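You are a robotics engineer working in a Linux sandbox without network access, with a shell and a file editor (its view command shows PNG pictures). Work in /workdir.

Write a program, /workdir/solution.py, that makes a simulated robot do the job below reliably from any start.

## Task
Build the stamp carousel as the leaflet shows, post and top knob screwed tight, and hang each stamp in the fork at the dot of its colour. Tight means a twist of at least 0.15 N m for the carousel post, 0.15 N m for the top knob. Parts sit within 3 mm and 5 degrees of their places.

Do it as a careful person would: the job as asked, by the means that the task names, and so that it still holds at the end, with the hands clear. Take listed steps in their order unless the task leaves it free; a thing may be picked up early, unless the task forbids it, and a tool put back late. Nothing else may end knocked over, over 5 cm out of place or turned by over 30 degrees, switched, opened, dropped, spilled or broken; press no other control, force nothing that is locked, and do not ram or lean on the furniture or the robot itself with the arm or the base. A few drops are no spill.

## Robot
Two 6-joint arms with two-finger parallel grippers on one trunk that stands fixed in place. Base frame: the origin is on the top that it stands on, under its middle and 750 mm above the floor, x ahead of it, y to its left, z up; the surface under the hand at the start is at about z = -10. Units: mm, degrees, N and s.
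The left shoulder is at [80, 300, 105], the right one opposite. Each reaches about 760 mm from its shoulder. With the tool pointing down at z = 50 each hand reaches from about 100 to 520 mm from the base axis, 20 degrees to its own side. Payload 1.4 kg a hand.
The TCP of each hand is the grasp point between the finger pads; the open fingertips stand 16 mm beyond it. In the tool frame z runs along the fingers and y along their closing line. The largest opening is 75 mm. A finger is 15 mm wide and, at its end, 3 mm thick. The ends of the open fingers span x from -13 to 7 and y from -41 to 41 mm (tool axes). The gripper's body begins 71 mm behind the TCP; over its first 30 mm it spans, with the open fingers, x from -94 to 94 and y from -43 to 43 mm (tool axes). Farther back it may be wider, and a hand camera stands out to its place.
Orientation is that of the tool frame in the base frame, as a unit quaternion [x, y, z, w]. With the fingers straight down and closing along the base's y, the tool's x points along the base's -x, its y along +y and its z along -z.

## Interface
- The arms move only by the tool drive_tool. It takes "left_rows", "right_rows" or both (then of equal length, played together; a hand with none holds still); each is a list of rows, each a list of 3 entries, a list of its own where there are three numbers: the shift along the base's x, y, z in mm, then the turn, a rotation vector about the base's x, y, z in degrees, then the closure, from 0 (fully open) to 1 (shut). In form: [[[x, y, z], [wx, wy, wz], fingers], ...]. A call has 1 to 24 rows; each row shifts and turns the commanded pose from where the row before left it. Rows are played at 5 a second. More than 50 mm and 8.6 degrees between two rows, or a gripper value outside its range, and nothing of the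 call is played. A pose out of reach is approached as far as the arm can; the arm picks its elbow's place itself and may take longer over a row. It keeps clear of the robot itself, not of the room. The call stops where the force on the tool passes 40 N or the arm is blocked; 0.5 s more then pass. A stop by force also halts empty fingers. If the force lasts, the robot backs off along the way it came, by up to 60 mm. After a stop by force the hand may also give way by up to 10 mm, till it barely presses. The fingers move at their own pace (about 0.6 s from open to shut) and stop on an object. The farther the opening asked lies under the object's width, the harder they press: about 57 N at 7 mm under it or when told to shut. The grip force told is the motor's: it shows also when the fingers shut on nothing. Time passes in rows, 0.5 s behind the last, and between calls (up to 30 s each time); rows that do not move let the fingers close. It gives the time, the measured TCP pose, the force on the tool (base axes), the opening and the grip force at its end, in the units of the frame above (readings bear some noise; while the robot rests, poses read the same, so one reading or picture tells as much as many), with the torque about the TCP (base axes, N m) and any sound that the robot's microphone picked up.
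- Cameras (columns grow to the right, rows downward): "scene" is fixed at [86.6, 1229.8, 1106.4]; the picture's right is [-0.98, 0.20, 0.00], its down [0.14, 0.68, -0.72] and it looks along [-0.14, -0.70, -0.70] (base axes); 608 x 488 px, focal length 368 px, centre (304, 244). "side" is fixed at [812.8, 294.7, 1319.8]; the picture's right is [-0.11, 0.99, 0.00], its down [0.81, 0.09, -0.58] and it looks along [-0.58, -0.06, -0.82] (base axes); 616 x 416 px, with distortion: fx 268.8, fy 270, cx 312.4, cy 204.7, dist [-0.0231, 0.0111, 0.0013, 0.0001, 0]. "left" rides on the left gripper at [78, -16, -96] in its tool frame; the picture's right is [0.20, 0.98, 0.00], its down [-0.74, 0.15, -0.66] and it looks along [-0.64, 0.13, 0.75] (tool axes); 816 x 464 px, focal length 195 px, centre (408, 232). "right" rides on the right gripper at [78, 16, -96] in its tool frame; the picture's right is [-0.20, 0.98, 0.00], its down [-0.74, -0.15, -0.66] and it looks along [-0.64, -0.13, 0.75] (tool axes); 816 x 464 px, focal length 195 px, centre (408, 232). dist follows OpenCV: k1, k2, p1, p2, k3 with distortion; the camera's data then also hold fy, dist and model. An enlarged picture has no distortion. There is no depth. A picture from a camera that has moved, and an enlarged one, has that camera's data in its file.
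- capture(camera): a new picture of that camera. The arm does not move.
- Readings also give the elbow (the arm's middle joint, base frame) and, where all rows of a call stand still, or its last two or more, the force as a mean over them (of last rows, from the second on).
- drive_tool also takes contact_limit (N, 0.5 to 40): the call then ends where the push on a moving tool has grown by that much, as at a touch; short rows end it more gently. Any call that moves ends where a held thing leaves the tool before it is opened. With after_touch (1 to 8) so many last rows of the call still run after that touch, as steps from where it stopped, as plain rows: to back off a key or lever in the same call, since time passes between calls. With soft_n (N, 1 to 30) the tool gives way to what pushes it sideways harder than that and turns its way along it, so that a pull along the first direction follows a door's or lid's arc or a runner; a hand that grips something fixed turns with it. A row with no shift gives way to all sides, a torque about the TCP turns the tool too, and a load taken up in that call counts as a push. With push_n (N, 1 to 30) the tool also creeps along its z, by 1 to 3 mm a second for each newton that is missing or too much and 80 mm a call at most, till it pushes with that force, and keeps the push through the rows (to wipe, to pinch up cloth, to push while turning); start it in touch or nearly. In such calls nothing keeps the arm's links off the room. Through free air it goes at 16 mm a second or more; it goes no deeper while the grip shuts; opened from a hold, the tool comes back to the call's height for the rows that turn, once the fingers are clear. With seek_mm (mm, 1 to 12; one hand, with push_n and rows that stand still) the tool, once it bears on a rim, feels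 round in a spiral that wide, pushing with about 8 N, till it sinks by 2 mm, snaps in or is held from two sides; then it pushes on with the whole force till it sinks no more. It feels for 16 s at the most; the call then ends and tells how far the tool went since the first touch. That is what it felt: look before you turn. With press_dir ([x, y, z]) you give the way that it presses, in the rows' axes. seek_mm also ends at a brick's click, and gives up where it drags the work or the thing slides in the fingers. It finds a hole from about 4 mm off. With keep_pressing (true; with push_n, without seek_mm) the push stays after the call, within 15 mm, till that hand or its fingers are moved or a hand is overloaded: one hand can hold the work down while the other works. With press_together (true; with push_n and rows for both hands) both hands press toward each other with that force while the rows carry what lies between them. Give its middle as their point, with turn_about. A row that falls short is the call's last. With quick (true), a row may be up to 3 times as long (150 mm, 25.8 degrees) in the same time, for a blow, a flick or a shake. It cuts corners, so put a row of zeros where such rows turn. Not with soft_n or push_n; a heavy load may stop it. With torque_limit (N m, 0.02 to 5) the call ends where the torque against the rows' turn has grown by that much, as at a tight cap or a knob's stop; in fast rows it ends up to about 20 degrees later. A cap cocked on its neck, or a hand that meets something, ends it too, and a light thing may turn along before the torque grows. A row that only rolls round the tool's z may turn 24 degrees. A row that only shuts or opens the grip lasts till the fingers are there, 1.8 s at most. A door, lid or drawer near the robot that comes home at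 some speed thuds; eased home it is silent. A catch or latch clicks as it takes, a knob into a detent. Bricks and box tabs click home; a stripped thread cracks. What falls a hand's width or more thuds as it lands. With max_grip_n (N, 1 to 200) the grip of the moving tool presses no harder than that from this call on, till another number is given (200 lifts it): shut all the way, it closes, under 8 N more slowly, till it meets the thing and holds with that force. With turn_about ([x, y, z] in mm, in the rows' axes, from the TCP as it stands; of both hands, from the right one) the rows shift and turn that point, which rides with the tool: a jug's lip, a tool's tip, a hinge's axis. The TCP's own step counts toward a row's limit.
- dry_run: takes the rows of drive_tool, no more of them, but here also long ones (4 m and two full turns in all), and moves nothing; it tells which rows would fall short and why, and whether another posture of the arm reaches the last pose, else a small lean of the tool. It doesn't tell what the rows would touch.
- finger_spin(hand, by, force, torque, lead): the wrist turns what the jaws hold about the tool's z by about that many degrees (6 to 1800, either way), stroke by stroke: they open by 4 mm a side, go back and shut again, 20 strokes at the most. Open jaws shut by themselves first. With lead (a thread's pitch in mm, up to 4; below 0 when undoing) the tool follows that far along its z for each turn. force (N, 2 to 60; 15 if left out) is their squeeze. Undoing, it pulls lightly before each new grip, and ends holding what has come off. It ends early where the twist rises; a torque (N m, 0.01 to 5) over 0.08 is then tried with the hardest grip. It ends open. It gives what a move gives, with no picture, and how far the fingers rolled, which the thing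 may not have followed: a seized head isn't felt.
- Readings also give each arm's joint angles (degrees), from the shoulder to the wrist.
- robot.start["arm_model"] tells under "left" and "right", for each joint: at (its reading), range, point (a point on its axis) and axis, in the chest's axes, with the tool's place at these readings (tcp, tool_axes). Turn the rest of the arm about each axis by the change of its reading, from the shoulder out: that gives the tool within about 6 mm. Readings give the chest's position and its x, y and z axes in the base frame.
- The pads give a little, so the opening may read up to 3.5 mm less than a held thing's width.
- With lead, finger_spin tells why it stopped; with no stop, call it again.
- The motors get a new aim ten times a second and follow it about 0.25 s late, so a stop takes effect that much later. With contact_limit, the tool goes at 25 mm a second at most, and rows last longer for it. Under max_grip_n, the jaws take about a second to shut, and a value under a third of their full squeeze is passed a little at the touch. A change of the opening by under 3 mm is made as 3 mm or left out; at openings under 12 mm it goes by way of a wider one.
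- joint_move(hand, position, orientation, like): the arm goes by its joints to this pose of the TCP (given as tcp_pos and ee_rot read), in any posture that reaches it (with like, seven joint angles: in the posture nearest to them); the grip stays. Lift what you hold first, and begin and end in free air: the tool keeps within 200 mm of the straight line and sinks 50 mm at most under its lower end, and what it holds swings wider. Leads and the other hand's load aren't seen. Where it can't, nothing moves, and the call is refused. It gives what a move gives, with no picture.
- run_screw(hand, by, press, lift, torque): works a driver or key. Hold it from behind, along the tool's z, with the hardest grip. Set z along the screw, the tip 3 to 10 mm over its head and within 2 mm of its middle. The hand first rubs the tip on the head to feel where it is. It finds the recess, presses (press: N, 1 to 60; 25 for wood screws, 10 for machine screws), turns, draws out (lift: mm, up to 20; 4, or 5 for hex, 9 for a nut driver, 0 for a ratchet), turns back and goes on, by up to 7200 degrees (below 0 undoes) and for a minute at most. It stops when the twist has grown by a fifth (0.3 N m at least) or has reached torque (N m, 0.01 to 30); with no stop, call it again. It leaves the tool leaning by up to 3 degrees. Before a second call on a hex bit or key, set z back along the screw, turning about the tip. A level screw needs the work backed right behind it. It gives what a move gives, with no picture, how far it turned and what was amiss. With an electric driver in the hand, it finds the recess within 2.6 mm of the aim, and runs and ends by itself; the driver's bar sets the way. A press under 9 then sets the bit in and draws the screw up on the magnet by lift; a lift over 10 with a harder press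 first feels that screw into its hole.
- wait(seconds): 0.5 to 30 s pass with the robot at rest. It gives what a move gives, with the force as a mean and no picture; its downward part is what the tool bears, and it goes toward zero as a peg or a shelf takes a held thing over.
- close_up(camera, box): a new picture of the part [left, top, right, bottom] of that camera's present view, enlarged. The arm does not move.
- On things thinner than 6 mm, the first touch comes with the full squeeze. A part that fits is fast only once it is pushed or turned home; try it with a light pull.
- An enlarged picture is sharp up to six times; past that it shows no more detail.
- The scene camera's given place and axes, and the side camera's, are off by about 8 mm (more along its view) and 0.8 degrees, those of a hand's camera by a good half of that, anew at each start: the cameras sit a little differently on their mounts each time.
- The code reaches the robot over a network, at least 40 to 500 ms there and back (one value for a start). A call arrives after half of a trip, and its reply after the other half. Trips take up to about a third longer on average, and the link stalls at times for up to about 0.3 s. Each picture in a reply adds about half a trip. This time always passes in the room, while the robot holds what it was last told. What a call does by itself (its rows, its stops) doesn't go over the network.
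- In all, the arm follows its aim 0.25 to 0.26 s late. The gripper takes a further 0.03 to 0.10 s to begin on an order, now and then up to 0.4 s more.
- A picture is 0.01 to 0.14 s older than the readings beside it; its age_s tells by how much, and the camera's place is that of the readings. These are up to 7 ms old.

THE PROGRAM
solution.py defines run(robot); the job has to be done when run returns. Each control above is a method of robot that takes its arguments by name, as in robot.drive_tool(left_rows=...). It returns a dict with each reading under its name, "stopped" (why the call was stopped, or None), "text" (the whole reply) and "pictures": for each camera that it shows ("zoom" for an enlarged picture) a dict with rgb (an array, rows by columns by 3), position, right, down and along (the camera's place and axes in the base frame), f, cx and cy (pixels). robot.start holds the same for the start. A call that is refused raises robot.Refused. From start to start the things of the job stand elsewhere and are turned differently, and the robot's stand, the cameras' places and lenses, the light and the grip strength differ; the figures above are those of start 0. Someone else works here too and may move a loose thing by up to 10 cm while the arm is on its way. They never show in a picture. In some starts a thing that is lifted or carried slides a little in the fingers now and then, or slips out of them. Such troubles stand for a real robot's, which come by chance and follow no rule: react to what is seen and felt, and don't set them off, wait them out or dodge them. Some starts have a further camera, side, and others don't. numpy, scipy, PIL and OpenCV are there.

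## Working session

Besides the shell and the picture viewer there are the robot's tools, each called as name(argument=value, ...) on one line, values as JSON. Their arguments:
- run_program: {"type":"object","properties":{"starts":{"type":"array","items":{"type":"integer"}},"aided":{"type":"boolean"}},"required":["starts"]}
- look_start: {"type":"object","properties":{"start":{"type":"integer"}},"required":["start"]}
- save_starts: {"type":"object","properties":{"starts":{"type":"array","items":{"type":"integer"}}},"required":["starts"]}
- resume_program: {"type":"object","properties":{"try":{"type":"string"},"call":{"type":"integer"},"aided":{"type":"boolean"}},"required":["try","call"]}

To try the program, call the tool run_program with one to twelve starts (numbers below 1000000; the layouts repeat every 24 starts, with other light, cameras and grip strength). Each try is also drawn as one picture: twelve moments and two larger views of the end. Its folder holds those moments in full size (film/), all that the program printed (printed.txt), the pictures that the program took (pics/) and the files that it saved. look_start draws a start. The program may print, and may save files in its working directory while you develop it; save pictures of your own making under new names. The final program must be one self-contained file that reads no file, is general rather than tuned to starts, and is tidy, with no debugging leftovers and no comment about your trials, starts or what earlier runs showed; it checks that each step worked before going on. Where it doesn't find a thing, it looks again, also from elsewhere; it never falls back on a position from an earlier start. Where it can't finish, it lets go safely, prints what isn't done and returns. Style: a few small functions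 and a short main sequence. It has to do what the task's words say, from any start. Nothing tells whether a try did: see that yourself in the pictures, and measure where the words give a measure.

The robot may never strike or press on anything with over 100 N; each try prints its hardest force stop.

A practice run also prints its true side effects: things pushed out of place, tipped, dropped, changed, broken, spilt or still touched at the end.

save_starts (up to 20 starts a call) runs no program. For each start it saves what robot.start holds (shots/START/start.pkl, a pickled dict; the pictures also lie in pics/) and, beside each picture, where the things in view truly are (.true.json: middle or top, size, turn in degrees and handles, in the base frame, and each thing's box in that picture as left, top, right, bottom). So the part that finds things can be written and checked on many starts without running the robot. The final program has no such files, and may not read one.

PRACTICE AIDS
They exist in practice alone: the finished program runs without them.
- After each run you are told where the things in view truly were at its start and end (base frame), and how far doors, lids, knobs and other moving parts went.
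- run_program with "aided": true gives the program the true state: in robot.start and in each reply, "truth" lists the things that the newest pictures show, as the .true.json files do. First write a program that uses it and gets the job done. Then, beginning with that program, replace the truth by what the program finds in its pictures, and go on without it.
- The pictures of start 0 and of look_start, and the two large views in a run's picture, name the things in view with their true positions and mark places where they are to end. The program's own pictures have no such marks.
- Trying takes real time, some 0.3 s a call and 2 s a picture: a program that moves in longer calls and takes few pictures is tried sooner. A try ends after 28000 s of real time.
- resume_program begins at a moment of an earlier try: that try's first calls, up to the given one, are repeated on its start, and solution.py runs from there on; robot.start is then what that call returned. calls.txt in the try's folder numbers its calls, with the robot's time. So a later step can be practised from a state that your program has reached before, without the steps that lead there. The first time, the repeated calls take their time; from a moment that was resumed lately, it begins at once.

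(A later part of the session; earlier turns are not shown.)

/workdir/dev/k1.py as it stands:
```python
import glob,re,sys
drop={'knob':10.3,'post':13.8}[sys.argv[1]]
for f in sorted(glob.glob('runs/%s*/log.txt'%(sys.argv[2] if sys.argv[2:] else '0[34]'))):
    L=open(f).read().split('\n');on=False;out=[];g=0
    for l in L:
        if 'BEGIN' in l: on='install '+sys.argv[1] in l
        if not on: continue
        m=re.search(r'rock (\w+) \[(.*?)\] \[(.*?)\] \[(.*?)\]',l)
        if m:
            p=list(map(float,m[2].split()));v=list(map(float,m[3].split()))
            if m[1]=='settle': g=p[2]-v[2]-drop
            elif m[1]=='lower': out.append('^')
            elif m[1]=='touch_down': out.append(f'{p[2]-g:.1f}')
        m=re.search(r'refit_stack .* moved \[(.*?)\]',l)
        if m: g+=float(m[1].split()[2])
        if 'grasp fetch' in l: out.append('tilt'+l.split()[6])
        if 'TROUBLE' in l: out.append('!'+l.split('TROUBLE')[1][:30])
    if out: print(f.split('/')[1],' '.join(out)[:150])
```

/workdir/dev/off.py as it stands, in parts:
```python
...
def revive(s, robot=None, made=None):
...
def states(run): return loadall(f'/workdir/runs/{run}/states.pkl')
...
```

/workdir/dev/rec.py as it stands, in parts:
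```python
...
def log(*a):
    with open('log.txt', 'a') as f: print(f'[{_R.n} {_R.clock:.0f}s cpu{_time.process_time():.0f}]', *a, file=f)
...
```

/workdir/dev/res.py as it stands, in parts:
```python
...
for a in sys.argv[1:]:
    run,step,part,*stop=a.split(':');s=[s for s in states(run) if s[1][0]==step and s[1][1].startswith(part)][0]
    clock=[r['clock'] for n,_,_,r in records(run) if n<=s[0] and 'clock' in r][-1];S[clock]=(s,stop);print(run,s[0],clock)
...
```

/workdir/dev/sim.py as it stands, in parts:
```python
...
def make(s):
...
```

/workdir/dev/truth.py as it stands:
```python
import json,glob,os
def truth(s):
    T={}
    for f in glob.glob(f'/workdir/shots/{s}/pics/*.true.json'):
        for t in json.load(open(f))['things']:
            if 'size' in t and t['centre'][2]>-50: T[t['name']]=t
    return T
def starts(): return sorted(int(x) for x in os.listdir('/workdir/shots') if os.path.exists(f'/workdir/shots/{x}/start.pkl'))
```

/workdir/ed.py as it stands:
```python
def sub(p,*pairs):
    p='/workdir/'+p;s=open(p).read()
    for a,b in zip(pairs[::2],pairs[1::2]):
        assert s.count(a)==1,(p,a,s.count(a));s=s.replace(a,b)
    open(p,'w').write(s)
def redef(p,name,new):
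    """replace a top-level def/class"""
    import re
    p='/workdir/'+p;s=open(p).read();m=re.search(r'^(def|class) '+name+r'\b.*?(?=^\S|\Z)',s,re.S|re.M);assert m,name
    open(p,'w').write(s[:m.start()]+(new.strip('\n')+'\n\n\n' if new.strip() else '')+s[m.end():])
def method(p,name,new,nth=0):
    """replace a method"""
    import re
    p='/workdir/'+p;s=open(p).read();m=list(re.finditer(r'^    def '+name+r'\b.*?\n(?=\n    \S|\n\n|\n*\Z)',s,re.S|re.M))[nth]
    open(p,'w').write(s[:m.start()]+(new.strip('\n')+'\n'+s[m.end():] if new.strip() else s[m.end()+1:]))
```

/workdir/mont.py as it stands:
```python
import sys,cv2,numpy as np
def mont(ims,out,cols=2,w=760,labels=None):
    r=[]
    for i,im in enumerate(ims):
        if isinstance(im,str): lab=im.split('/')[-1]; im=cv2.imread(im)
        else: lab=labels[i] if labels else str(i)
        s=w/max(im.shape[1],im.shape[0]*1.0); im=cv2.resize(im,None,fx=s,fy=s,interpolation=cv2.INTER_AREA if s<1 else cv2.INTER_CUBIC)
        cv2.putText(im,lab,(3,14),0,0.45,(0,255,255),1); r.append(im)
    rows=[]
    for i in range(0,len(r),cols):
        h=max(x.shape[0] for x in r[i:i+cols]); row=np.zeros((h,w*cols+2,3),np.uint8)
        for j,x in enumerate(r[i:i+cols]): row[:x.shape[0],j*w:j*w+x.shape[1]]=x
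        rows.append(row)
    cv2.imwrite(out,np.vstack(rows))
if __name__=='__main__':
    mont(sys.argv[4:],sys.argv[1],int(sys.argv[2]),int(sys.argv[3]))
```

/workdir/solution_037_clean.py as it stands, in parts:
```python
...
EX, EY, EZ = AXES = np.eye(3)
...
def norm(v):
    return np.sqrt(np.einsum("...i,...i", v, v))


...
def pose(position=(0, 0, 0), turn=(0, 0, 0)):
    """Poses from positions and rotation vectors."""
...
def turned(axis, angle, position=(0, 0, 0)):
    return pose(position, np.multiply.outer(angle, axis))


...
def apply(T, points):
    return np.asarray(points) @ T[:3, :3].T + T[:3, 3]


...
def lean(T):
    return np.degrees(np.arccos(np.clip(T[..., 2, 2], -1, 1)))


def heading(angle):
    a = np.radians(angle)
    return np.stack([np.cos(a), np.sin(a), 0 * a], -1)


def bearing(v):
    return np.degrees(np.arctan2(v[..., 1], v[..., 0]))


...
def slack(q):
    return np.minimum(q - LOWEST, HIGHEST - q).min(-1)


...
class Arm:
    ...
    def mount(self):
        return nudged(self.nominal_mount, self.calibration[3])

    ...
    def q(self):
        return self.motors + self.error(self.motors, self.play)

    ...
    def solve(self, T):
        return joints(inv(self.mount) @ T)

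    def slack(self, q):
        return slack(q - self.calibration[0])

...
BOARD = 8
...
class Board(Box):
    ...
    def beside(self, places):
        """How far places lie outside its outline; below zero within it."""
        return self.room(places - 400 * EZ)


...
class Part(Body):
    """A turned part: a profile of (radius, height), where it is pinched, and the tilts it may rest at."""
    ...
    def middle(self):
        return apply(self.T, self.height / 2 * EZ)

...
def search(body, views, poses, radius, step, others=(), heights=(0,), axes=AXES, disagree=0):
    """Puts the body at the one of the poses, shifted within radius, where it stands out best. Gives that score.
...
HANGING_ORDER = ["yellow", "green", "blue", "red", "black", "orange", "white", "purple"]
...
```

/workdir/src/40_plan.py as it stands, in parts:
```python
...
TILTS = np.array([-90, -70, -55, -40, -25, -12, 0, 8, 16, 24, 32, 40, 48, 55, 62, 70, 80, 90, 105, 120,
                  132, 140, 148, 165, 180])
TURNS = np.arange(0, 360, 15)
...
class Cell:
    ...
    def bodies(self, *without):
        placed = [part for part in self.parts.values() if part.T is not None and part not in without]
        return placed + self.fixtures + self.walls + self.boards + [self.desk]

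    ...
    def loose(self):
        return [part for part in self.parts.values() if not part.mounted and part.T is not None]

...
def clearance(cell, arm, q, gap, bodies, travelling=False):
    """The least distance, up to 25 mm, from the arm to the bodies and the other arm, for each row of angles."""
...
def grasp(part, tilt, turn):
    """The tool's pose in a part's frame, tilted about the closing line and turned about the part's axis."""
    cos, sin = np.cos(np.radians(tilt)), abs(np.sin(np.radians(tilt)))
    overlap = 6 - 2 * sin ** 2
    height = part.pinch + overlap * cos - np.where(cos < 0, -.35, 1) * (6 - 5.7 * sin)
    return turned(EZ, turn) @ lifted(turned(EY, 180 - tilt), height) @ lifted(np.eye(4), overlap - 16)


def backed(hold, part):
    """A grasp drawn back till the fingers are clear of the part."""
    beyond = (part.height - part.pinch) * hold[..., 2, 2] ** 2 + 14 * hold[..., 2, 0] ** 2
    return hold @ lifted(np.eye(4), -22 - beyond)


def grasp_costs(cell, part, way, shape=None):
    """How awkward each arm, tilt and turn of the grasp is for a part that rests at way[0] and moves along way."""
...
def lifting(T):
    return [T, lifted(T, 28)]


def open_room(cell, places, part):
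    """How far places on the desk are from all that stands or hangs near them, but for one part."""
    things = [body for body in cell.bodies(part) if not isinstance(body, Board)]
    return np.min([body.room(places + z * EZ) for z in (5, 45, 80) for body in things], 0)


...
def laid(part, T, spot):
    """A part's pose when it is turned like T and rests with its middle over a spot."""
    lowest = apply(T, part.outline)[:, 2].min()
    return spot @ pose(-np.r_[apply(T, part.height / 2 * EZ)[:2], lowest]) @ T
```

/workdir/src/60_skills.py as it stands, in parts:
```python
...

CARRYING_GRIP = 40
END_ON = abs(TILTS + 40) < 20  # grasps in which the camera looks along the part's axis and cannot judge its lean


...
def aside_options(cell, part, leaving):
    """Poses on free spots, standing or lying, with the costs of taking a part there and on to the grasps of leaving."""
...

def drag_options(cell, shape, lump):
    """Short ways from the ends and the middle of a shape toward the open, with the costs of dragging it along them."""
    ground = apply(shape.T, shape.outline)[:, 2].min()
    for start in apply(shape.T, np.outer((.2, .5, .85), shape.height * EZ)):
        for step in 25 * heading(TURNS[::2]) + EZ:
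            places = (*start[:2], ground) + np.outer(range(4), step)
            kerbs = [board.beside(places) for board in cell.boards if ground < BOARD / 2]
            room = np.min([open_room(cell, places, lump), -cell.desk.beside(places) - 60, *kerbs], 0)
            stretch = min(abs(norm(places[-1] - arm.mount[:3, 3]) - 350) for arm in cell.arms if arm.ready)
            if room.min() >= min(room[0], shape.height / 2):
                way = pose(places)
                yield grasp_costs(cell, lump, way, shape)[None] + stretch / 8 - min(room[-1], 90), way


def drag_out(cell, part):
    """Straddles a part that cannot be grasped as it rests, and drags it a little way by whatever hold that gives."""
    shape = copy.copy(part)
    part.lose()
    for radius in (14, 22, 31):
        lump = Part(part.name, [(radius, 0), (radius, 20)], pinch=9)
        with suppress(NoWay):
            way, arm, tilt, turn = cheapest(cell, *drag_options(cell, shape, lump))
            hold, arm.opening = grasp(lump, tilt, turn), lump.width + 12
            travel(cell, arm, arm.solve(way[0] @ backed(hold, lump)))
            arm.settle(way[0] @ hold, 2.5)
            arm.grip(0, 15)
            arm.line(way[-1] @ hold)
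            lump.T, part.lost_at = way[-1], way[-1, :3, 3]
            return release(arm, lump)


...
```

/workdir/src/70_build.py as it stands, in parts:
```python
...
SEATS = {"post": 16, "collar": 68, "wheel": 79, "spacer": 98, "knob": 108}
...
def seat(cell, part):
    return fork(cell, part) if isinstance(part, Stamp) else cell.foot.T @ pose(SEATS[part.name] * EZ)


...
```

run_program(starts=[317,325,326,327,328,329], aided=true)

```text
start 317: the program ran to its end; ended at 1916 s after 731 calls; force stops 0; side effects: none; picture: runs/043_start317/film.png
truly, at the start (base frame, mm): carousel foot middle [332.0, -119.0, 10.0], turned -91.0 degrees; red urgent stamp middle [377.0, -373.0, 34.0], turned -87.0 degrees; blue copy stamp middle [272.0, -225.0, 26.0], turned -114.0 degrees; green paid stamp middle [449.0, -401.0, 34.0], turned 67.0 degrees; yellow draft stamp middle [254.0, -302.0, 34.0], turned -87.0 degrees; purple filed stamp middle [325.0, -409.0, 34.0], turned 174.0 degrees; white sent stamp middle [412.0, -222.0, 26.0], turned -66.0 degrees; orange void stamp middle [149.0, -443.0, 26.0], turned -152.0 degrees; black checked stamp middle [333.0, -225.0, 26.0], turned 22.0 degrees; stamp wheel middle [360.0, 138.0, 14.0], turned -87.0 degrees; nylon spacer middle [212.0, 122.0, 9.0], turned -30.0 degrees; carousel post middle [451.0, 34.0, 55.0], turned -87.0 degrees; top knob middle [236.0, 177.0, 17.0], turned 74.0 degrees; stamp board middle [345.0, -336.0, 0.0], turned -87.0 degrees; carousel parts board middle [335.0, 119.0, 6.0], turned -87.0 degrees; carousel leaflet middle [612.0, -105.0, 129.0], turned -89.0 degrees
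truly, at the end (base frame, mm): carousel foot middle [332.0, -119.0, 10.0], turned -91.0 degrees; brass collar middle [332.0, -119.0, 70.0], turned -135.0 degrees; red urgent stamp middle [275.0, -82.0, 67.0], turned -124.0 degrees; blue copy stamp middle [265.0, -133.0, 67.0], turned -79.0 degrees; green paid stamp middle [295.0, -175.0, 67.0], turned -33.0 degrees; yellow draft stamp middle [346.0, -186.0, 67.0], turned 12.0 degrees; purple filed stamp middle [389.0, -156.0, 67.0], turned 56.0 degrees; white sent stamp middle [399.0, -106.0, 67.0], turned 102.0 degrees; orange void stamp middle [369.0, -62.0, 67.0], turned 146.0 degrees; black checked stamp middle [319.0, -53.0, 67.0], turned -168.0 degrees; stamp wheel middle [332.0, -119.0, 85.0], turned -123.0 degrees; nylon spacer middle [332.0, -119.0, 99.0], turned -84.0 degrees; carousel post middle [332.0, -119.0, 63.0], turned -103.0 degrees; top knob middle [332.0, -119.0, 117.0], turned 43.0 degrees; stamp board middle [345.0, -336.0, 0.0], turned -87.0 degrees; carousel parts board middle [335.0, 119.0, 6.0], turned -87.0 degrees
truly, parts that move: desktop drawer slides from 0 (shut) to 200 (open) mm: 200 at the start, 200 to 200 on the way, 200 at the end
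The post is tightened with 0.28 N m.
The knob is tightened with 0.50 N m.
The carousel is built and all stamps hang.

start 325: the program ran to its end; ended at 2190 s after 745 calls; force stops 0; side effects: none; picture: runs/043_start325/film.png
truly, at the start (base frame, mm): carousel foot middle [400.0, 151.0, 7.0], turned -143.0 degrees; brass collar middle [503.0, 214.0, 6.0], turned 38.0 degrees; red urgent stamp middle [211.0, -51.0, 31.0], turned -138.0 degrees; blue copy stamp middle [227.0, 44.0, 31.0], turned -138.0 degrees; green paid stamp middle [233.0, -127.0, 31.0], turned 119.0 degrees; yellow draft stamp middle [272.0, 116.0, 23.0], turned 123.0 degrees; purple filed stamp middle [171.0, -7.0, 31.0], turned -138.0 degrees; white sent stamp middle [369.0, -5.0, 4.0], turned -71.0 degrees; orange void stamp middle [130.0, 38.0, 31.0], turned -138.0 degrees; black checked stamp middle [309.0, 70.0, 23.0], turned -155.0 degrees; stamp wheel middle [595.0, 285.0, 10.0], turned -138.0 degrees; nylon spacer middle [481.0, 363.0, 6.0], turned -138.0 degrees; carousel post middle [547.0, 114.0, 5.0], turned 20.0 degrees; top knob middle [465.0, 448.0, 5.0], turned -134.0 degrees; carousel parts board middle [564.0, 293.0, 2.0], turned -138.0 degrees; stamp board middle [219.0, -4.0, -3.0], turned -138.0 degrees
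truly, at the end (base frame, mm): carousel foot middle [399.0, 153.0, 7.0], turned -144.0 degrees; brass collar middle [399.0, 153.0, 66.0], turned 23.0 degrees; red urgent stamp middle [380.0, 219.0, 64.0], turned -166.0 degrees; blue copy stamp middle [339.0, 186.0, 64.0], turned -120.0 degrees; green paid stamp middle [334.0, 135.0, 64.0], turned -75.0 degrees; yellow draft stamp middle [366.0, 95.0, 64.0], turned -29.0 degrees; purple filed stamp middle [417.0, 89.0, 64.0], turned 15.0 degrees; white sent stamp middle [458.0, 120.0, 64.0], turned 61.0 degrees; orange void stamp middle [464.0, 172.0, 64.0], turned 106.0 degrees; black checked stamp middle [432.0, 213.0, 64.0], turned 150.0 degrees; stamp wheel middle [399.0, 153.0, 81.0], turned -164.0 degrees; nylon spacer middle [399.0, 153.0, 96.0], turned -170.0 degrees; carousel post middle [399.0, 153.0, 60.0], turned -137.0 degrees; top knob middle [399.0, 153.0, 114.0], turned 177.0 degrees; stamp board middle [219.0, -4.0, -3.0], turned -138.0 degrees; carousel parts board middle [564.0, 293.0, 2.0], turned -138.0 degrees
truly, parts that move: desktop drawer slides from 0 (shut) to 200 (open) mm: 200 at the start, 200 to 200 on the way, 200 at the end
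The post is tightened with 0.27 N m.
The knob is tightened with 0.53 N m.
The carousel is built and all stamps hang.

start 326: the program ran to its end; ended at 2214 s after 732 calls; force stops 0; side effects: none; picture: runs/043_start326/film.png
truly, at the start (base frame, mm): carousel foot middle [352.0, 97.0, 5.0], turned -43.0 degrees; brass collar middle [493.0, 240.0, 5.0], turned -44.0 degrees; red urgent stamp middle [214.0, -61.0, 29.0], turned 61.0 degrees; blue copy stamp middle [240.0, 22.0, 29.0], turned -180.0 degrees; green paid stamp middle [275.0, -97.0, 29.0], turned -133.0 degrees; yellow draft stamp middle [195.0, 82.0, 29.0], turned -133.0 degrees; purple filed stamp middle [176.0, -28.0, 29.0], turned 81.0 degrees; white sent stamp middle [419.0, -12.0, 21.0], turned -122.0 degrees; orange void stamp middle [73.0, 98.0, 21.0], turned 104.0 degrees; black checked stamp middle [297.0, -6.0, 29.0], turned 92.0 degrees; stamp wheel middle [585.0, 313.0, 9.0], turned -133.0 degrees; nylon spacer middle [482.0, 516.0, -4.0], turned -87.0 degrees; carousel post middle [550.0, 92.0, 0.0], turned -89.0 degrees; top knob middle [520.0, 472.0, 12.0], turned 114.0 degrees; carousel parts board middle [553.0, 318.0, 1.0], turned -133.0 degrees; stamp board middle [235.0, -8.0, -5.0], turned -133.0 degrees
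truly, at the end (base frame, mm): carousel foot middle [350.0, 95.0, 5.0], turned -46.0 degrees; brass collar middle [350.0, 95.0, 65.0], turned -55.0 degrees; red urgent stamp middle [333.0, 160.0, 62.0], turned -166.0 degrees; blue copy stamp middle [290.0, 130.0, 62.0], turned -121.0 degrees; green paid stamp middle [282.0, 79.0, 62.0], turned -76.0 degrees; yellow draft stamp middle [314.0, 37.0, 62.0], turned -32.0 degrees; purple filed stamp middle [366.0, 30.0, 62.0], turned 15.0 degrees; white sent stamp middle [407.0, 60.0, 62.0], turned 60.0 degrees; orange void stamp middle [415.0, 112.0, 62.0], turned 104.0 degrees; black checked stamp middle [384.0, 153.0, 62.0], turned 148.0 degrees; stamp wheel middle [350.0, 96.0, 80.0], turned -166.0 degrees; nylon spacer middle [350.0, 96.0, 94.0], turned -132.0 degrees; carousel post middle [350.0, 95.0, 58.0], turned 7.0 degrees; top knob middle [350.0, 95.0, 112.0], turned 61.0 degrees; stamp board middle [235.0, -8.0, -5.0], turned -133.0 degrees; carousel parts board middle [553.0, 318.0, 1.0], turned -133.0 degrees
The post is tightened with 0.26 N m.
The knob is tightened with 0.36 N m.
The carousel is built and all stamps hang.

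start 327: the program ran to its end; ended at 1900 s after 636 calls; force stops 0; side effects: none; picture: runs/043_start327/film.png
truly, at the start (base frame, mm): carousel foot middle [350.0, 141.0, 8.0], turned -53.0 degrees; brass collar middle [351.0, 288.0, 0.0], turned -83.0 degrees; red urgent stamp middle [155.0, -11.0, 32.0], turned 33.0 degrees; blue copy stamp middle [174.0, 127.0, 32.0], turned -155.0 degrees; green paid stamp middle [195.0, -37.0, 32.0], turned -139.0 degrees; yellow draft stamp middle [135.0, 149.0, 32.0], turned -139.0 degrees; purple filed stamp middle [124.0, 47.0, 32.0], turned -69.0 degrees; white sent stamp middle [252.0, 12.0, 32.0], turned -139.0 degrees; orange void stamp middle [5.0, 139.0, 24.0], turned 179.0 degrees; black checked stamp middle [246.0, 75.0, 32.0], turned 116.0 degrees; stamp wheel middle [567.0, 346.0, 12.0], turned -132.0 degrees; nylon spacer middle [513.0, 498.0, 7.0], turned -19.0 degrees; carousel post middle [501.0, 180.0, 6.0], turned -179.0 degrees; top knob middle [476.0, 459.0, 15.0], turned -92.0 degrees; carousel parts board middle [536.0, 350.0, 4.0], turned -132.0 degrees; carousel leaflet middle [513.0, -27.0, 127.0], turned -139.0 degrees
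truly, at the end (base frame, mm): carousel foot middle [350.0, 143.0, 8.0], turned -54.0 degrees; brass collar middle [350.0, 143.0, 68.0], turned -112.0 degrees; red urgent stamp middle [337.0, 209.0, 65.0], turned -168.0 degrees; blue copy stamp middle [294.0, 180.0, 65.0], turned -124.0 degrees; green paid stamp middle [283.0, 129.0, 65.0], turned -79.0 degrees; yellow draft stamp middle [311.0, 86.0, 65.0], turned -33.0 degrees; purple filed stamp middle [362.0, 76.0, 65.0], turned 12.0 degrees; white sent stamp middle [406.0, 105.0, 65.0], turned 56.0 degrees; orange void stamp middle [416.0, 155.0, 65.0], turned 101.0 degrees; black checked stamp middle [386.0, 199.0, 65.0], turned 147.0 degrees; stamp wheel middle [349.0, 142.0, 83.0], turned -169.0 degrees; nylon spacer middle [349.0, 142.0, 97.0], turned -99.0 degrees; carousel post middle [350.0, 143.0, 61.0], turned 79.0 degrees; top knob middle [350.0, 143.0, 115.0], turned -139.0 degrees; carousel parts board middle [536.0, 350.0, 4.0], turned -132.0 degrees; carousel leaflet middle [513.0, -27.0, 127.0], turned -139.0 degrees
The post is tightened with 0.28 N m.
The knob is tightened with 0.56 N m.
The carousel is built and all stamps hang.

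start 328: the program ran to its end; ended at 1788 s after 684 calls; force stops 0; side effects: none; picture: runs/043_start328/film.png
truly, at the start (base frame, mm): carousel foot middle [378.0, 122.0, 7.0], turned -134.0 degrees; brass collar middle [416.0, 262.0, 6.0], turned 111.0 degrees; red urgent stamp middle [168.0, -48.0, 31.0], turned -140.0 degrees; green paid stamp middle [206.0, -94.0, 31.0], turned -140.0 degrees; orange void stamp middle [-7.0, 154.0, 23.0], turned -15.0 degrees; stamp wheel middle [564.0, 275.0, 10.0], turned -140.0 degrees; nylon spacer middle [495.0, 421.0, 5.0], turned 59.0 degrees; carousel post middle [536.0, 139.0, 51.0], turned -140.0 degrees; top knob middle [456.0, 494.0, 5.0], turned 150.0 degrees; carousel parts board middle [534.0, 283.0, 2.0], turned -140.0 degrees; carousel leaflet middle [480.0, -106.0, 125.0], turned -144.0 degrees; stamp board middle [178.0, -1.0, -3.0], turned -140.0 degrees
truly, at the end (base frame, mm): carousel foot middle [378.0, 122.0, 7.0], turned -134.0 degrees; brass collar middle [378.0, 123.0, 66.0], turned 82.0 degrees; red urgent stamp middle [363.0, 189.0, 64.0], turned -168.0 degrees; blue copy stamp middle [321.0, 160.0, 64.0], turned -123.0 degrees; green paid stamp middle [312.0, 109.0, 64.0], turned -78.0 degrees; yellow draft stamp middle [340.0, 65.0, 64.0], turned -34.0 degrees; purple filed stamp middle [392.0, 56.0, 64.0], turned 11.0 degrees; white sent stamp middle [435.0, 86.0, 64.0], turned 58.0 degrees; orange void stamp middle [444.0, 136.0, 64.0], turned 104.0 degrees; black checked stamp middle [414.0, 179.0, 64.0], turned 147.0 degrees; stamp wheel middle [378.0, 122.0, 81.0], turned -168.0 degrees; nylon spacer middle [378.0, 123.0, 95.0], turned 26.0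 degrees; carousel post middle [378.0, 122.0, 59.0], turned -155.0 degrees; top knob middle [378.0, 122.0, 114.0], turned 89.0 degrees; carousel parts board middle [534.0, 283.0, 2.0], turned -140.0 degrees; carousel leaflet middle [480.0, -106.0, 125.0], turned -144.0 degrees
The post is tightened with 0.29 N m.
The knob is tightened with 0.43 N m.
The carousel is built and all stamps hang.

start 329: the program ran to its end; ended at 2942 s after 1347 calls; force stops 0; side effects: none; picture: runs/043_start329/film.png
truly, at the start (base frame, mm): carousel foot middle [328.0, 163.0, 7.0], turned 36.0 degrees; brass collar middle [515.0, 188.0, 7.0], turned 63.0 degrees; red urgent stamp middle [211.0, -55.0, 31.0], turned -137.0 degrees; blue copy stamp middle [208.0, 28.0, 31.0], turned 38.0 degrees; green paid stamp middle [252.0, -99.0, 31.0], turned -137.0 degrees; yellow draft stamp middle [185.0, 85.0, 31.0], turned -137.0 degrees; purple filed stamp middle [151.0, -9.0, 31.0], turned 150.0 degrees; white sent stamp middle [339.0, 12.0, 23.0], turned -122.0 degrees; orange void stamp middle [107.0, 28.0, 31.0], turned 143.0 degrees; black checked stamp middle [289.0, -37.0, 31.0], turned 82.0 degrees; stamp wheel middle [586.0, 298.0, 11.0], turned -136.0 degrees; carousel post middle [528.0, 106.0, 2.0], turned 54.0 degrees; top knob middle [479.0, 532.0, 6.0], turned 132.0 degrees; carousel parts board middle [555.0, 304.0, 3.0], turned -136.0 degrees; stamp board middle [219.0, -7.0, -3.0], turned -137.0 degrees; carousel leaflet middle [581.0, -53.0, 126.0], turned -138.0 degrees
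truly, at the end (base frame, mm): carousel foot middle [328.0, 163.0, 7.0], turned 36.0 degrees; red urgent stamp middle [276.0, 207.0, 64.0], turned -129.0 degrees; blue copy stamp middle [261.0, 158.0, 64.0], turned -84.0 degrees; green paid stamp middle [285.0, 111.0, 64.0], turned -38.0 degrees; yellow draft stamp middle [335.0, 96.0, 64.0], turned 7.0 degrees; purple filed stamp middle [380.0, 122.0, 64.0], turned 49.0 degrees; white sent stamp middle [395.0, 170.0, 64.0], turned 96.0 degrees; orange void stamp middle [47.0, 71.0, 4.0], turned 1.0 degrees; black checked stamp middle [322.0, 231.0, 64.0], turned -176.0 degrees; stamp wheel middle [328.0, 164.0, 82.0], turned -129.0 degrees; nylon spacer middle [328.0, 164.0, 96.0], turned 175.0 degrees; top knob middle [328.0, 163.0, 114.0], turned 113.0 degrees; carousel parts board middle [555.0, 304.0, 3.0], turned -136.0 degrees; stamp board middle [219.0, -7.0, -3.0], turned -137.0 degrees; carousel leaflet middle [581.0, -53.0, 126.0], turned -138.0 degrees; network board middle [327.0, -283.0, -263.0], turned -139.0 degrees
The post is tightened with 0.28 N m.
Setback with the collar: stopped in row 7 (left hand): the held thing left the tool; the commanded pose is now the measured one
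Setback with the collar: stopped in row 6 (left hand): the held thing left the tool; the commanded pose is now the measured one
The knob is tightened with 0.54 N m.
Setback with the orange stamp: stopped in row 4 (left hand): the held thing left the tool; the commanded pose is now the measured one
Setback with the orange stamp: no grasp within reach
Setback with the orange stamp: no grasp within reach
Setback with the orange stamp: no grasp within reach
Setback with the orange stamp: no grasp within reach
Setback with the orange stamp: no grasp within reach
Setback with the orange stamp: no grasp within reach
Setback with the orange stamp: no grasp within reach
Setback with the orange stamp: no grasp within reach
Setback with the orange stamp: no grasp within reach
Not done: orange stamp
```

```bash
cd /workdir
python3 dev/k1.py knob 043; sed -n '/BEGIN install orange/,$p' runs/043_start329/log.txt | grep -E "grasp|TROUBLE|FOUND|measure_load|refit orange|TEXT" | sed 's/ \+/ /g; s/ [0-9]*s cpu[0-9]*//' | cut -c1-170 | head -24; ls runs/043_start329/fits | grep orange | tail -42 | head -12 | tr '\n' ' '; cat v.sh
```

```text
043_start317 tilt32 4.0 3.7 4.0 3.8 7.1 ^ 4.4 4.2
043_start325 tilt16 3.6 3.5 3.5 3.1 4.7 4.3
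043_start326 tilt16 3.9 3.7 4.0 3.9 4.6 4.2
043_start327 tilt16 3.5 3.3 3.7 3.4 4.4 4.1
043_start328 tilt16 3.6 3.5 3.4 3.2 4.4 4.2
043_start329 tilt16 3.4 3.1 3.5 3.0 4.3 4.2
[707] grasp fetch left 8 150 cost 11
[709] #170 refit orange stamp 0.55 at [96.1 27.2 6.9] lean 1.0 moved [-0.1 -2.5 -2.5 -0.1 -1. -1.2] err [-1. -2. -1.] y-0 t0
[709] #171 refit orange stamp 0.52 at [96. 27.1 6.4] lean 0.5 moved [-0. -0.1 -0.5 -0.3 -0.4 -0.2] err [-1. -2. -2.] y-0 t0
[715] #172 measure_load orange stamp 0.50 at [96.6 26.7 34.2] lean 0.8 moved [ 0.9 -1.2 -0. -0.3 -0.2 1.1] err [ 1. -3. -2.] y1 t0
[716] TEXT drive_tool stopped in row 4 (left hand): the held thing left the tool; the commanded pose is now the measured one
[716] TROUBLE stopped in row 4 (left hand): the held thing left the tool; the commanded pose is now the measured one ['attempt', 'install', 'hang', 'fetch', 'travel', 'fo
[780] examine orange stamp [37. 88. 20.] off 17.0 FOUND err [ 1. -2. 2.] y-1 t88 lean 86 votes [-1.27, -1.5]
[780] TROUBLE no grasp within reach ['build', 'attempt', 'install', 'hang', 'fetch', 'set_aside', 'cheapest']
[780] TROUBLE no grasp within reach ['attempt', 'install', 'hang', 'fetch', 'set_aside', 'drag_out', 'cheapest']
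[780] TROUBLE no grasp within reach ['attempt', 'install', 'hang', 'fetch', 'set_aside', 'drag_out', 'cheapest']
[780] TROUBLE no grasp within reach ['attempt', 'install', 'hang', 'fetch', 'set_aside', 'drag_out', 'cheapest']
[836] examine orange stamp [37. 88. 20.] off 17.0 FOUND err [ 2. -2. 4.] y-1 t88 lean 86 votes [-1.28, -1.49]
[836] TROUBLE no grasp within reach ['build', 'attempt', 'install', 'hang', 'fetch', 'set_aside', 'cheapest']
[836] TROUBLE no grasp within reach ['attempt', 'install', 'hang', 'fetch', 'set_aside', 'drag_out', 'cheapest']
[836] TROUBLE no grasp within reach ['attempt', 'install', 'hang', 'fetch', 'set_aside', 'drag_out', 'cheapest']
[836] TROUBLE no grasp within reach ['attempt', 'install', 'hang', 'fetch', 'set_aside', 'drag_out', 'cheapest']
[892] examine orange stamp [37. 88. 20.] off 17.0 FOUND err [-0. -0. 4.] y0 t88 lean 87 votes [-1.27, -1.51]
[892] TROUBLE no grasp within reach ['build', 'attempt', 'install', 'hang', 'fetch', 'set_aside', 'cheapest']
[892] TROUBLE no grasp within reach ['attempt', 'install', 'hang', 'fetch', 'set_aside', 'drag_out', 'cheapest']
[892] TROUBLE no grasp within reach ['attempt', 'install', 'hang', 'fetch', 'set_aside', 'drag_out', 'cheapest']
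[892] TROUBLE no grasp within reach ['attempt', 'install', 'hang', 'fetch', 'set_aside', 'drag_out', 'cheapest']
[948] examine orange stamp [37. 88. 20.] off 17.0 FOUND err [ 0. -2. 3.] y0 t88 lean 87 votes [-1.26, -1.49]
[948] TROUBLE no grasp within reach ['build', 'attempt', 'install', 'hang', 'fetch', 'set_aside', 'cheapest']
[948] TROUBLE no grasp within reach ['attempt', 'install', 'hang', 'fetch', 'set_aside', 'drag_out', 'cheapest']
192a_orange_0.13.jpg 196a_orange_0.13.jpg 198a_orange_0.10.jpg 199a_orange_1.26.jpg 200a_orange_1.26.jpg 206a_orange_0.15.jpg 210a_orange_0.11.jpg 212a_orange_0.10.jpg 213a_orange_1.23.jpg 214a_orange_1.23.jpg 220a_orange_0.13.jpg 224a_orange_0.14.jpg #!/bin/bash
# v.sh cols width RUN k k k [RUN k k ...]
c=$1; w=$2; shift 2; f=()
for a in "$@"; do if [[ $a == *start* ]]; then r=$a; else f+=(/workdir/runs/$r/fits/$(printf %03d $a)[ab]_*); fi; done
python3 /workdir/mont.py /tmp/m.png $c $w "${f[@]}"
```

```bash
cd /workdir && ./v.sh 4 400 043_start329 170 172 199 200; grep -n "def " dev/off.py
```

```text
5:def wrap(angle): return (angle + 180) % 360 - 180
7:def oldlog(n): return pickle.load(open(sorted(glob.glob(f'/workdir/runs/{n}*'))[-1]+'/log.pkl','rb'))
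9:    def __init__(s,l):
11:    def capture(s,camera): return {'pictures':{camera:s.l}}
12:def oldview(l): return View(Arm(Fake(l),l['cam']))
13:def draw(v,bodies=(),others=(),mask=True,im=None,col=(0,255,0)):
19:def records(run):
30:def withrgb(r): return dict(r,pictures={k:dict(p,rgb=cv2.imread(p['file'])[:,:,::-1].copy()) for k,p in r['pictures'].items()})
31:def tp(r,n):return pose(r[n+'_tcp_pos'],Rotation.from_quat(r[n+'_ee_rot']).as_rotvec(degrees=True))
32:def cp(p):return pose(p['position'],Rotation.from_matrix(np.array([p['right'],p['down'],p['along']]).T).as_rotvec(degrees=True))
33:def truths(R):
41:    def __init__(s,R): s.start=withrgb(R[0][3])
42:    def capture(s,camera): return withrgb(s.now[0][1])
43:    def close_up(s,camera,box): return withrgb(min([x for x in s.now if 'box' in x[0]],key=lambda x:abs(np.array(x[0]['box'])-box).sum())[1]) if len(s.now)>1 else {'pictures':{'zoom':s.capture(camera)['pictures'][camera]}}
44:def refine_shape(make,p0,sigma,items,reaches=(2,1.5,1,.7,.5,.5,.4)):
63:def loadall(f):
70:    def __init__(s,pic,T,tool,gap):s.robot=s;s.name='x';s.balance=1;s.pic=pic;s.motors=s.play=None;s.gap=gap;s.camera=inv(tool)@T;s.t=tool
71:    def capture(s,camera):return {'pictures':{'x':s.pic}}
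72:    def tool_at(s,*a):return s.t
74:def view_of(run,n,T,tool,gap):
77:def fits_of(runs,name,minshare=0):
86:def crop(v,b,im,m=1.25):
89:def replay_survey(run):
121:def zooms(run,name):
129:def revive(s, robot=None, made=None):
141:def states(run): return loadall(f'/workdir/runs/{run}/states.pkl')
142:def notes(run): return {x[0]:x for x in loadall(f'/workdir/runs/{run}/fits.pkl')}
143:def note_view(run,x):
```

View /tmp/m.png

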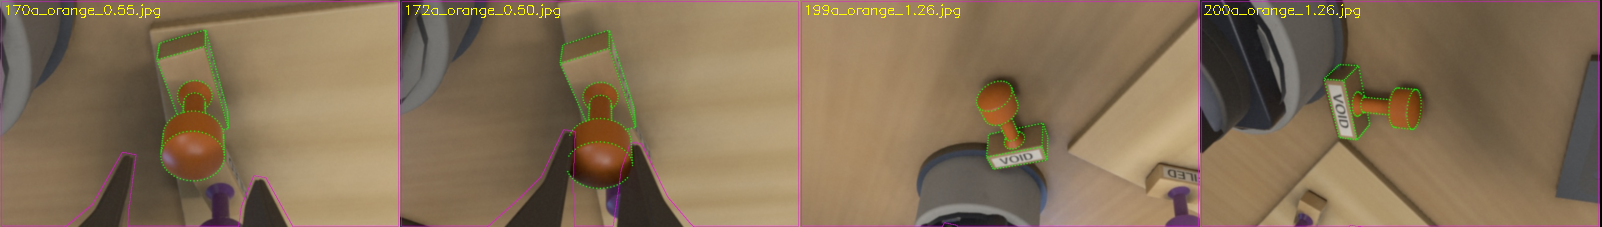

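```bash
cd /workdir/dev && cat > n2.py <<'E'
from off import *
import off
run='043_start329'
def load():
    S=[s for s in states(run) if s[1]==('install','orange stamp')];return revive(S[1][2])
if __name__=='__main__':
    cell=load();p=cell.parts['orange stamp'];print(p.T[:3,3],apply(p.T,60*EZ),[a.ready for a in cell.arms],cell.desk.beside(p.middle),[a.mount[:3,3] for a in cell.arms])
    def why(part,way,shape):
        g=grasp(part,TILTS[:,None],TURNS);arm=cell.arms[0]
        tools=np.array([T@g for T in way]+[way[0]@backed(g,part)]);q=arm.solve(tools);sp=arm.slack(q).min(0)
        ok=(sp>0)&(np.ptp(q[...,5],axis=0)<90)&(tools[0,...,2,2]<-.3);B=cell.bodies(p)+[shape]
        R=np.array([clearance(cell,arm,q[[0,-1]][:,ok],part.width+12,[b]).min(0) for b in B]);I=np.argwhere(ok)
        for k in np.argsort(-R.min(0))[:4]:print('  ',TILTS[I[k,0]],TURNS[I[k,1]],R[:,k].min().round(1),(b:=B[R[:,k].argmin()]).__class__.__name__,b.T[:3,3].round(),q[0][ok][k].round())
    print('direct');why(p,lifting(p.T),p)
    for r in(14,22):
        lump=Part('x',[(r,0),(r,20)],pinch=9);print(r);why(lump,[pose((*apply(p.T,51*EZ)[:2],0))],p)
        T=p.T;sh=copy.copy(p);p.T=None;print([(w[0,:2,3].round().tolist(),round(bearing(w[-1,:3,3]-w[0,:3,3])),c.min().round()) for c,w in drag_options(cell,sh,lump)][-6:]);p.T=T
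E
python3 n2.py
```

```text
[37.69 38.69 10.83] [36.86 98.54 15.09] [True, False] -229.5684997304559 [array([ 60.  , 300.  , 110.41]), array([  60., -300.,  110.])]
direct
   -55 240 -5.1 Box [ 60. 300.   0.] [-126.  -15.   59.   34.   40.  -22.]
   -90 315 -8.2 Board [355. 141.   0.] [-68.  19.  32.  62. -40.  28.]
   -70 315 -12.3 Part [ 60. 300.   0.] [-62.   1.  51.  42. -47.  19.]
   -55 255 -15.0 Part [ 60. 300.   0.] [-115.  -27.   62.   30.   24.  -15.]
14
   -25 150 1.6 Stamp [38. 39. 11.] [-128.   -6.   55.   44.   23.   81.]
   48 300 -0.1 Box [ 60. 300.   0.] [-121.  -33.   71.   23.   39.  -51.]
   48 210 -0.5 Stamp [38. 39. 11.] [-67. -16.  61.  37. -49.  79.]
   40 210 -0.5 Stamp [38. 39. 11.] [-74. -18.  59.  37. -40.  71.]
[([37.0, 69.0], 90, np.float64(inf)), ([37.0, 69.0], 120, np.float64(inf)), ([37.0, 69.0], 150, np.float64(inf)), ([37.0, 90.0], 30, np.float64(inf)), ([37.0, 90.0], 150, np.float64(inf)), ([37.0, 90.0], 180, np.float64(inf))]
22
   48 210 0.5 Stamp [38. 39. 11.] [-67. -16.  61.  37. -49.  79.]
   40 210 -0.2 Part [0. 0. 0.] [-74. -18.  59.  37. -40.  71.]
   48 300 -1.3 Box [ 60. 300.   0.] [-121.  -33.   71.   23.   39.  -51.]
   -25 150 -2.8 Part [0. 0. 0.] [-128.   -6.   55.   44.   23.   81.]
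[([37.0, 69.0], 90, np.float64(inf)), ([37.0, 69.0], 120, np.float64(inf)), ([37.0, 69.0], 150, np.float64(inf)), ([37.0, 90.0], 30, np.float64(inf)), ([37.0, 90.0], 150, np.float64(inf)), ([37.0, 90.0], 180, np.float64(inf))]
```

```bash
cd /workdir && grep -c "grasp drag_out" runs/0*/log.txt | grep -v ':0'; cd dev; cat > n3.py <<'E'
from n2 import *
cell=load();p=cell.parts['orange stamp'];shape=copy.copy(p);p.T=None
lump=Part('x',[(1,0),(1,20)],pinch=9);t0=time.time()
ground=0
for start in apply(shape.T, np.outer((.2, .5, .85), shape.height * EZ)):
    for step in 25 * heading(TURNS[::2]) + EZ:
        places = (*(start-step)[:2], ground) + np.outer(range(4), step)
        kerbs = [board.beside(places) for board in cell.boards if ground < BOARD / 2]
        room = np.min([open_room(cell, places, lump), -cell.desk.beside(places) - 60, *kerbs], 0)[1:]
        ok=room.min() >= min(room[0], shape.height / 2)
        c=grasp_costs(cell, lump, pose(places), shape)
        if c.min()<np.inf:print(start.round(),round(bearing(step)),ok,room.round(),c.min().round(),np.isfinite(c).sum())
print(time.time()-t0)
E
python3 n3.py
```

```text
runs/034_start29/log.txt:1
runs/034_start43/log.txt:2
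[37. 90. 14.] 150 True [37. 43. 55.] 8.0 2
[37. 90. 14.] 180 True [37. 30. 31.] 13.0 1
2.5411131381988525
```

```bash
cd /workdir/dev; cat > n4.py <<'E'
from sim import *
import collections
def poke(cell,shape,tip=0):
    lump=Part('x',[(1,0),(1,20)],pinch=9);ground=apply(shape.T, shape.outline)[:, 2].min()
    for start in apply(shape.T, np.outer((.2, .5, .85), shape.height * EZ)):
        for step in 25 * heading(TURNS[::2]) + EZ:
            places = (*(start-step)[:2], ground) + np.outer(range(4), step)
            kerbs = [board.beside(places) for board in cell.boards if ground < BOARD / 2]
            room = np.min([open_room(cell, places, lump), -cell.desk.beside(places) - 60, *kerbs], 0)[1:]
            if room.min() >= min(room[0], shape.height / 2) and grasp_costs(cell, lump, pose(places), shape).min()<np.inf: return True
def scene(s,rng):
    cell=make(s);names=[*SEATS,*(c+' stamp' for c in HANGING_ORDER)];k=rng.choice([i for i in range(13) if i!=2 and cell.parts[names[i]].T is not None])
    for n in names[:k]:
        p=cell.parts[n];p.T,p.mounted=seat(cell,p),True
    p=cell.parts[names[k]];home=p.middle*(1,1,0);p.T=None
    for q in cell.loose():
        if k>2 and norm((q.middle-cell.foot.middle)[:2])<122:q.T=None
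    for _ in range(999):
        at=home+rng.normal(0,50,3)*(1,1,0);rest=p.rests[rng.choice([2,2,3,0] if k>4 else [0,2] if p.name in('collar','spacer') else [2] if k==0 else [0,2,3,4])]
        at[2]=8*(min(x.beside(at) for x in cell.boards)<0);T=laid(p,turned(EZ,rng.uniform(0,360))@rest,pose(at));P=apply(T,p.outline)
        if min(x.room(P).min() for x in cell.bodies())>-.1 and cell.desk.beside(P).max()<0:break
    p.T=T;return cell,p
def kind(cell,p):
    if any(c.min()<np.inf for c,_ in aside_options(cell,p,None)):return 'grasp'
    shape=copy.copy(p);p.T=None
    try:
        for r in(14,22,31):
            if any(c.min()<np.inf for c,_ in drag_options(cell,shape,Part('x',[(r,0),(r,20)],pinch=9))):return 'drag'
        return 'poke' if poke(cell,shape) else 'none'
    finally:p.T=shape.T
if __name__=='__main__':
    C=collections.Counter();t0=time.time()
    for k in range(int(sys.argv[1]),9999,2):
        rng=np.random.default_rng(k);s=int(rng.choice([x for x in range(23) if x!=10]));cell,p=scene(s,rng);r=kind(cell,p);C[r]+=1
        if r in('poke','none'):print(k,s,p.name,p.middle.round(),round(lean(p.T)),'foot',round(norm((p.middle-cell.foot.middle)[:2])),r,flush=True)
        if time.time()-t0>200:break
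    print(C)
E
for k in 0 1; do OMP_NUM_THREADS=1 python3 n4.py $k > /tmp/n$k.txt 2>&1 & done; wait; tail -n 16 /tmp/n0.txt /tmp/n1.txt
```

```text
==> /tmp/n0.txt <==
708 9 green stamp [ 365. -217.   11.] 88 foot 378 none
744 21 blue stamp [367.  45.  11.] 88 foot 111 none
806 11 green stamp [ 236. -173.   15.] 97 foot 314 poke
826 20 yellow stamp [184. 164.  11.] 88 foot 120 poke
848 1 blue stamp [ 387. -221.   11.] 88 foot 87 none
870 21 post [721. 159.   9.] 97 foot 338 none
896 12 white stamp [398. -10.  11.] 88 foot 126 poke
968 8 orange stamp [ 30. 115.  11.] 88 foot 304 poke
1250 13 black stamp [387.  54.  15.] 97 foot 98 none
1308 14 white stamp [425.  -1.  11.] 88 foot 123 poke
1430 3 post [725. 108.   9.] 97 foot 333 none
1484 12 white stamp [299. 152.  27.] 0 foot 84 none
1560 19 yellow stamp [ 165. -302.   19.] 88 foot 198 poke
1570 18 yellow stamp [346.  70.  27.] 0 foot 91 none
1700 0 collar [491. 294.  14.] 0 foot 202 none
Counter({'grasp': 748, 'drag': 79, 'none': 13, 'poke': 11})

==> /tmp/n1.txt <==
263 19 yellow stamp [ 190. -270.   19.] 88 foot 159 poke
411 4 collar [333.  64.  14.] 0 foot 205 none
483 4 collar [409.  24.  14.] 0 foot 186 none
581 1 blue stamp [ 356. -253.   11.] 88 foot 113 none
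721 14 yellow stamp [265.  55.  19.] 88 foot 96 none
975 19 yellow stamp [ 150. -244.   23.] 97 foot 159 poke
979 19 yellow stamp [ 158. -315.   23.] 97 foot 213 none
1135 20 black stamp [299.  82.  11.] 88 foot 95 none
1311 22 black stamp [408.  57.  15.] 97 foot 93 none
1333 7 yellow stamp [ 79. 143.  11.] 88 foot 292 none
1405 0 yellow stamp [215. 190.  27.] 0 foot 94 none
1407 15 blue stamp [ 80. 121.  11.] 88 foot 271 poke
1443 11 orange stamp [61. 96. 15.] 97 foot 309 poke
1507 14 white stamp [417.  34.  15.] 97 foot 90 none
1559 6 black stamp [389. -98.  15.] 97 foot 81 none
Counter({'grasp': 700, 'drag': 68, 'none': 11, 'poke': 4})
```

```bash
cd /workdir && python3 - <<'E'
from ed import *
redef('src/60_skills.py','drag_options','''
def drag_options(cell, shape, lump):
    """Short ways from the ends and the middle of a shape toward the open, with the costs of moving it along them."""
    ground = apply(shape.T, shape.outline)[:, 2].min()
    for start in apply(shape.T, np.outer((.2, .5, .85), shape.height * EZ)):
        for step in 25 * heading(TURNS[::2]):
            places = (*start[:2], ground) + np.outer(range(4), step + EZ)
            kerbs = [board.beside(places) for board in cell.boards if ground < BOARD / 2]
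            room = np.min([open_room(cell, places, lump), -cell.desk.beside(places) - 60, *kerbs], 0)
            stretch = min(abs(norm(places[-1] - arm.mount[:3, 3]) - 350) for arm in cell.arms if arm.ready)
            if room.min() >= min(room[0], shape.height / 2):
                way = pose(places - step if lump.radius == SHUT else places)
                yield grasp_costs(cell, lump, way, shape)[None] + stretch / 8 - min(room[-1], 90), way
''')
sub('src/60_skills.py','for radius in (14, 22, 31):','for radius in (14, 22, 31, SHUT):',
'"""Straddles a part that cannot be grasped as it rests, and drags it a little way by whatever hold that gives."""',
'"""Moves a part that cannot be grasped as it rests: drags it by any hold, or else pushes it with shut fingers."""',
'CARRYING_GRIP = 40\n','CARRYING_GRIP = 40\nSHUT = 1\n')
E
sed -i 's/s=\[s for s in states(run) if s\[1\]\[0\]==step and s\[1\]\[1\].startswith(part)\]\[0\]/s=[s for s in states(run) if s[1][0]==step.rstrip("+") and s[1][1].startswith(part)][step.count("+")]/' dev/res.py
python3 dev/res.py 043_start329:install+:orange
```

```text
043_start329 780 1912.3
```

resume_program(try="043_start329", call=780, aided=true)

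```text
start 329: the program ran to its end; ended at 2269 s after 169 calls; force stops 0; side effects: none; picture: runs/044_start329/film.png
truly, at the start (base frame, mm): carousel foot middle [328.0, 163.0, 7.0], turned 36.0 degrees; brass collar middle [515.0, 188.0, 7.0], turned 63.0 degrees; red urgent stamp middle [211.0, -55.0, 31.0], turned -137.0 degrees; blue copy stamp middle [208.0, 28.0, 31.0], turned 38.0 degrees; green paid stamp middle [252.0, -99.0, 31.0], turned -137.0 degrees; yellow draft stamp middle [185.0, 85.0, 31.0], turned -137.0 degrees; purple filed stamp middle [151.0, -9.0, 31.0], turned 150.0 degrees; white sent stamp middle [339.0, 12.0, 23.0], turned -122.0 degrees; orange void stamp middle [107.0, 28.0, 31.0], turned 143.0 degrees; black checked stamp middle [289.0, -37.0, 31.0], turned 82.0 degrees; stamp wheel middle [586.0, 298.0, 11.0], turned -136.0 degrees; carousel post middle [528.0, 106.0, 2.0], turned 54.0 degrees; top knob middle [479.0, 532.0, 6.0], turned 132.0 degrees; carousel parts board middle [555.0, 304.0, 3.0], turned -136.0 degrees; stamp board middle [219.0, -7.0, -3.0], turned -137.0 degrees; carousel leaflet middle [581.0, -53.0, 126.0], turned -138.0 degrees
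truly, at the end (base frame, mm): carousel foot middle [328.0, 163.0, 7.0], turned 36.0 degrees; red urgent stamp middle [275.0, 205.0, 64.0], turned -128.0 degrees; blue copy stamp middle [261.0, 156.0, 64.0], turned -83.0 degrees; green paid stamp middle [286.0, 109.0, 64.0], turned -37.0 degrees; yellow draft stamp middle [336.0, 96.0, 64.0], turned 8.0 degrees; purple filed stamp middle [381.0, 123.0, 64.0], turned 52.0 degrees; white sent stamp middle [396.0, 171.0, 64.0], turned 96.0 degrees; orange void stamp middle [370.0, 216.0, 64.0], turned 141.0 degrees; black checked stamp middle [320.0, 230.0, 64.0], turned -174.0 degrees; stamp wheel middle [328.0, 163.0, 82.0], turned -128.0 degrees; nylon spacer middle [328.0, 163.0, 96.0], turned 176.0 degrees; top knob middle [328.0, 163.0, 114.0], turned 113.0 degrees; carousel parts board middle [555.0, 304.0, 3.0], turned -136.0 degrees; stamp board middle [218.0, -7.0, -3.0], turned -137.0 degrees; carousel leaflet middle [581.0, -53.0, 126.0], turned -138.0 degrees; network board middle [327.0, -283.0, -263.0], turned -139.0 degrees
Setback with the orange stamp: no grasp within reach
left []
```

```bash
cd /workdir && grep -E "grasp|TROUBLE|FOUND|TEXT" runs/044_start329/log.txt | sed 's/ \+/ /g; s/ [0-9]*s cpu[0-9]*//' | cut -c1-150; grep -E "TEXT|TROUBLE" runs/043_start3{17,25,26,27,28}/log.txt | cut -c1-200; python3 - <<'E'
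import glob,re,numpy as np
for f in sorted(glob.glob('/workdir/runs/043*/log.txt')):
    out=[];first=False
    for l in open(f):
        m=re.search(r'grasp \w+ (left|right)',l)
        if m: arm=m[1][0];first=True
        m=re.search(r'rock settle \[(.*?)\] \[(.*?)\]',l)
        if m and first: first=False;out.append(f'{arm}{np.linalg.norm(list(map(float,m[2].split()))):.0f}')
    print(f[-11:-8],*out)
E
```

```text
[2] TROUBLE no grasp within reach ['build', 'attempt', 'install', 'hang', 'fetch', 'set_aside', 'cheapest']
[2] TROUBLE no grasp within reach ['attempt', 'install', 'hang', 'fetch', 'set_aside', 'drag_out', 'cheapest']
[2] TROUBLE no grasp within reach ['attempt', 'install', 'hang', 'fetch', 'set_aside', 'drag_out', 'cheapest']
[2] TROUBLE no grasp within reach ['attempt', 'install', 'hang', 'fetch', 'set_aside', 'drag_out', 'cheapest']
[2] grasp drag_out left -25 0 cost -41
[65] examine orange stamp [ 9. 95. 20.] off 22.0 FOUND err [ 1. -5. 2.] y-0 t88 lean 86 votes [-1.36, -1.23]
[65] grasp set_aside left -40 270 cost 33
[83] grasp fetch left 8 165 cost 11
[108] grasp fetch left -12 345 cost 13
[135] grasp fetch left 16 225 cost 13
317 r2 r2 r1 r1 r1 r2 r1 r1 r1 r1 r1 r1 r1 r1 r0 r1 r0 r1
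325 l2 l1 l1 l4 l1 l2 l1 l2 l2 l1 l2 l2 l2 l1 l2 l6 l2 l2 l1
326 l1 l2 l1 l1 l1 l1 l2 l2 l2 l1 l1 l1 l1 l1 l0 l1 l3 l1 l0
327 l1 l1 l1 l1 l3 l0 l1 l1 l1 l1 l0 l1 l1 l1 l1 l1
328 l0 l1 l0 l1 l1 l2 l1 l1 l0 l1 l1 l1 l1 l1 l1 l0
329 l2 l1 l3 l0 l1 l2 l1 l1 l1 l1 l3 l1 l1 l1 l0 l1 l1 l1 l2
```

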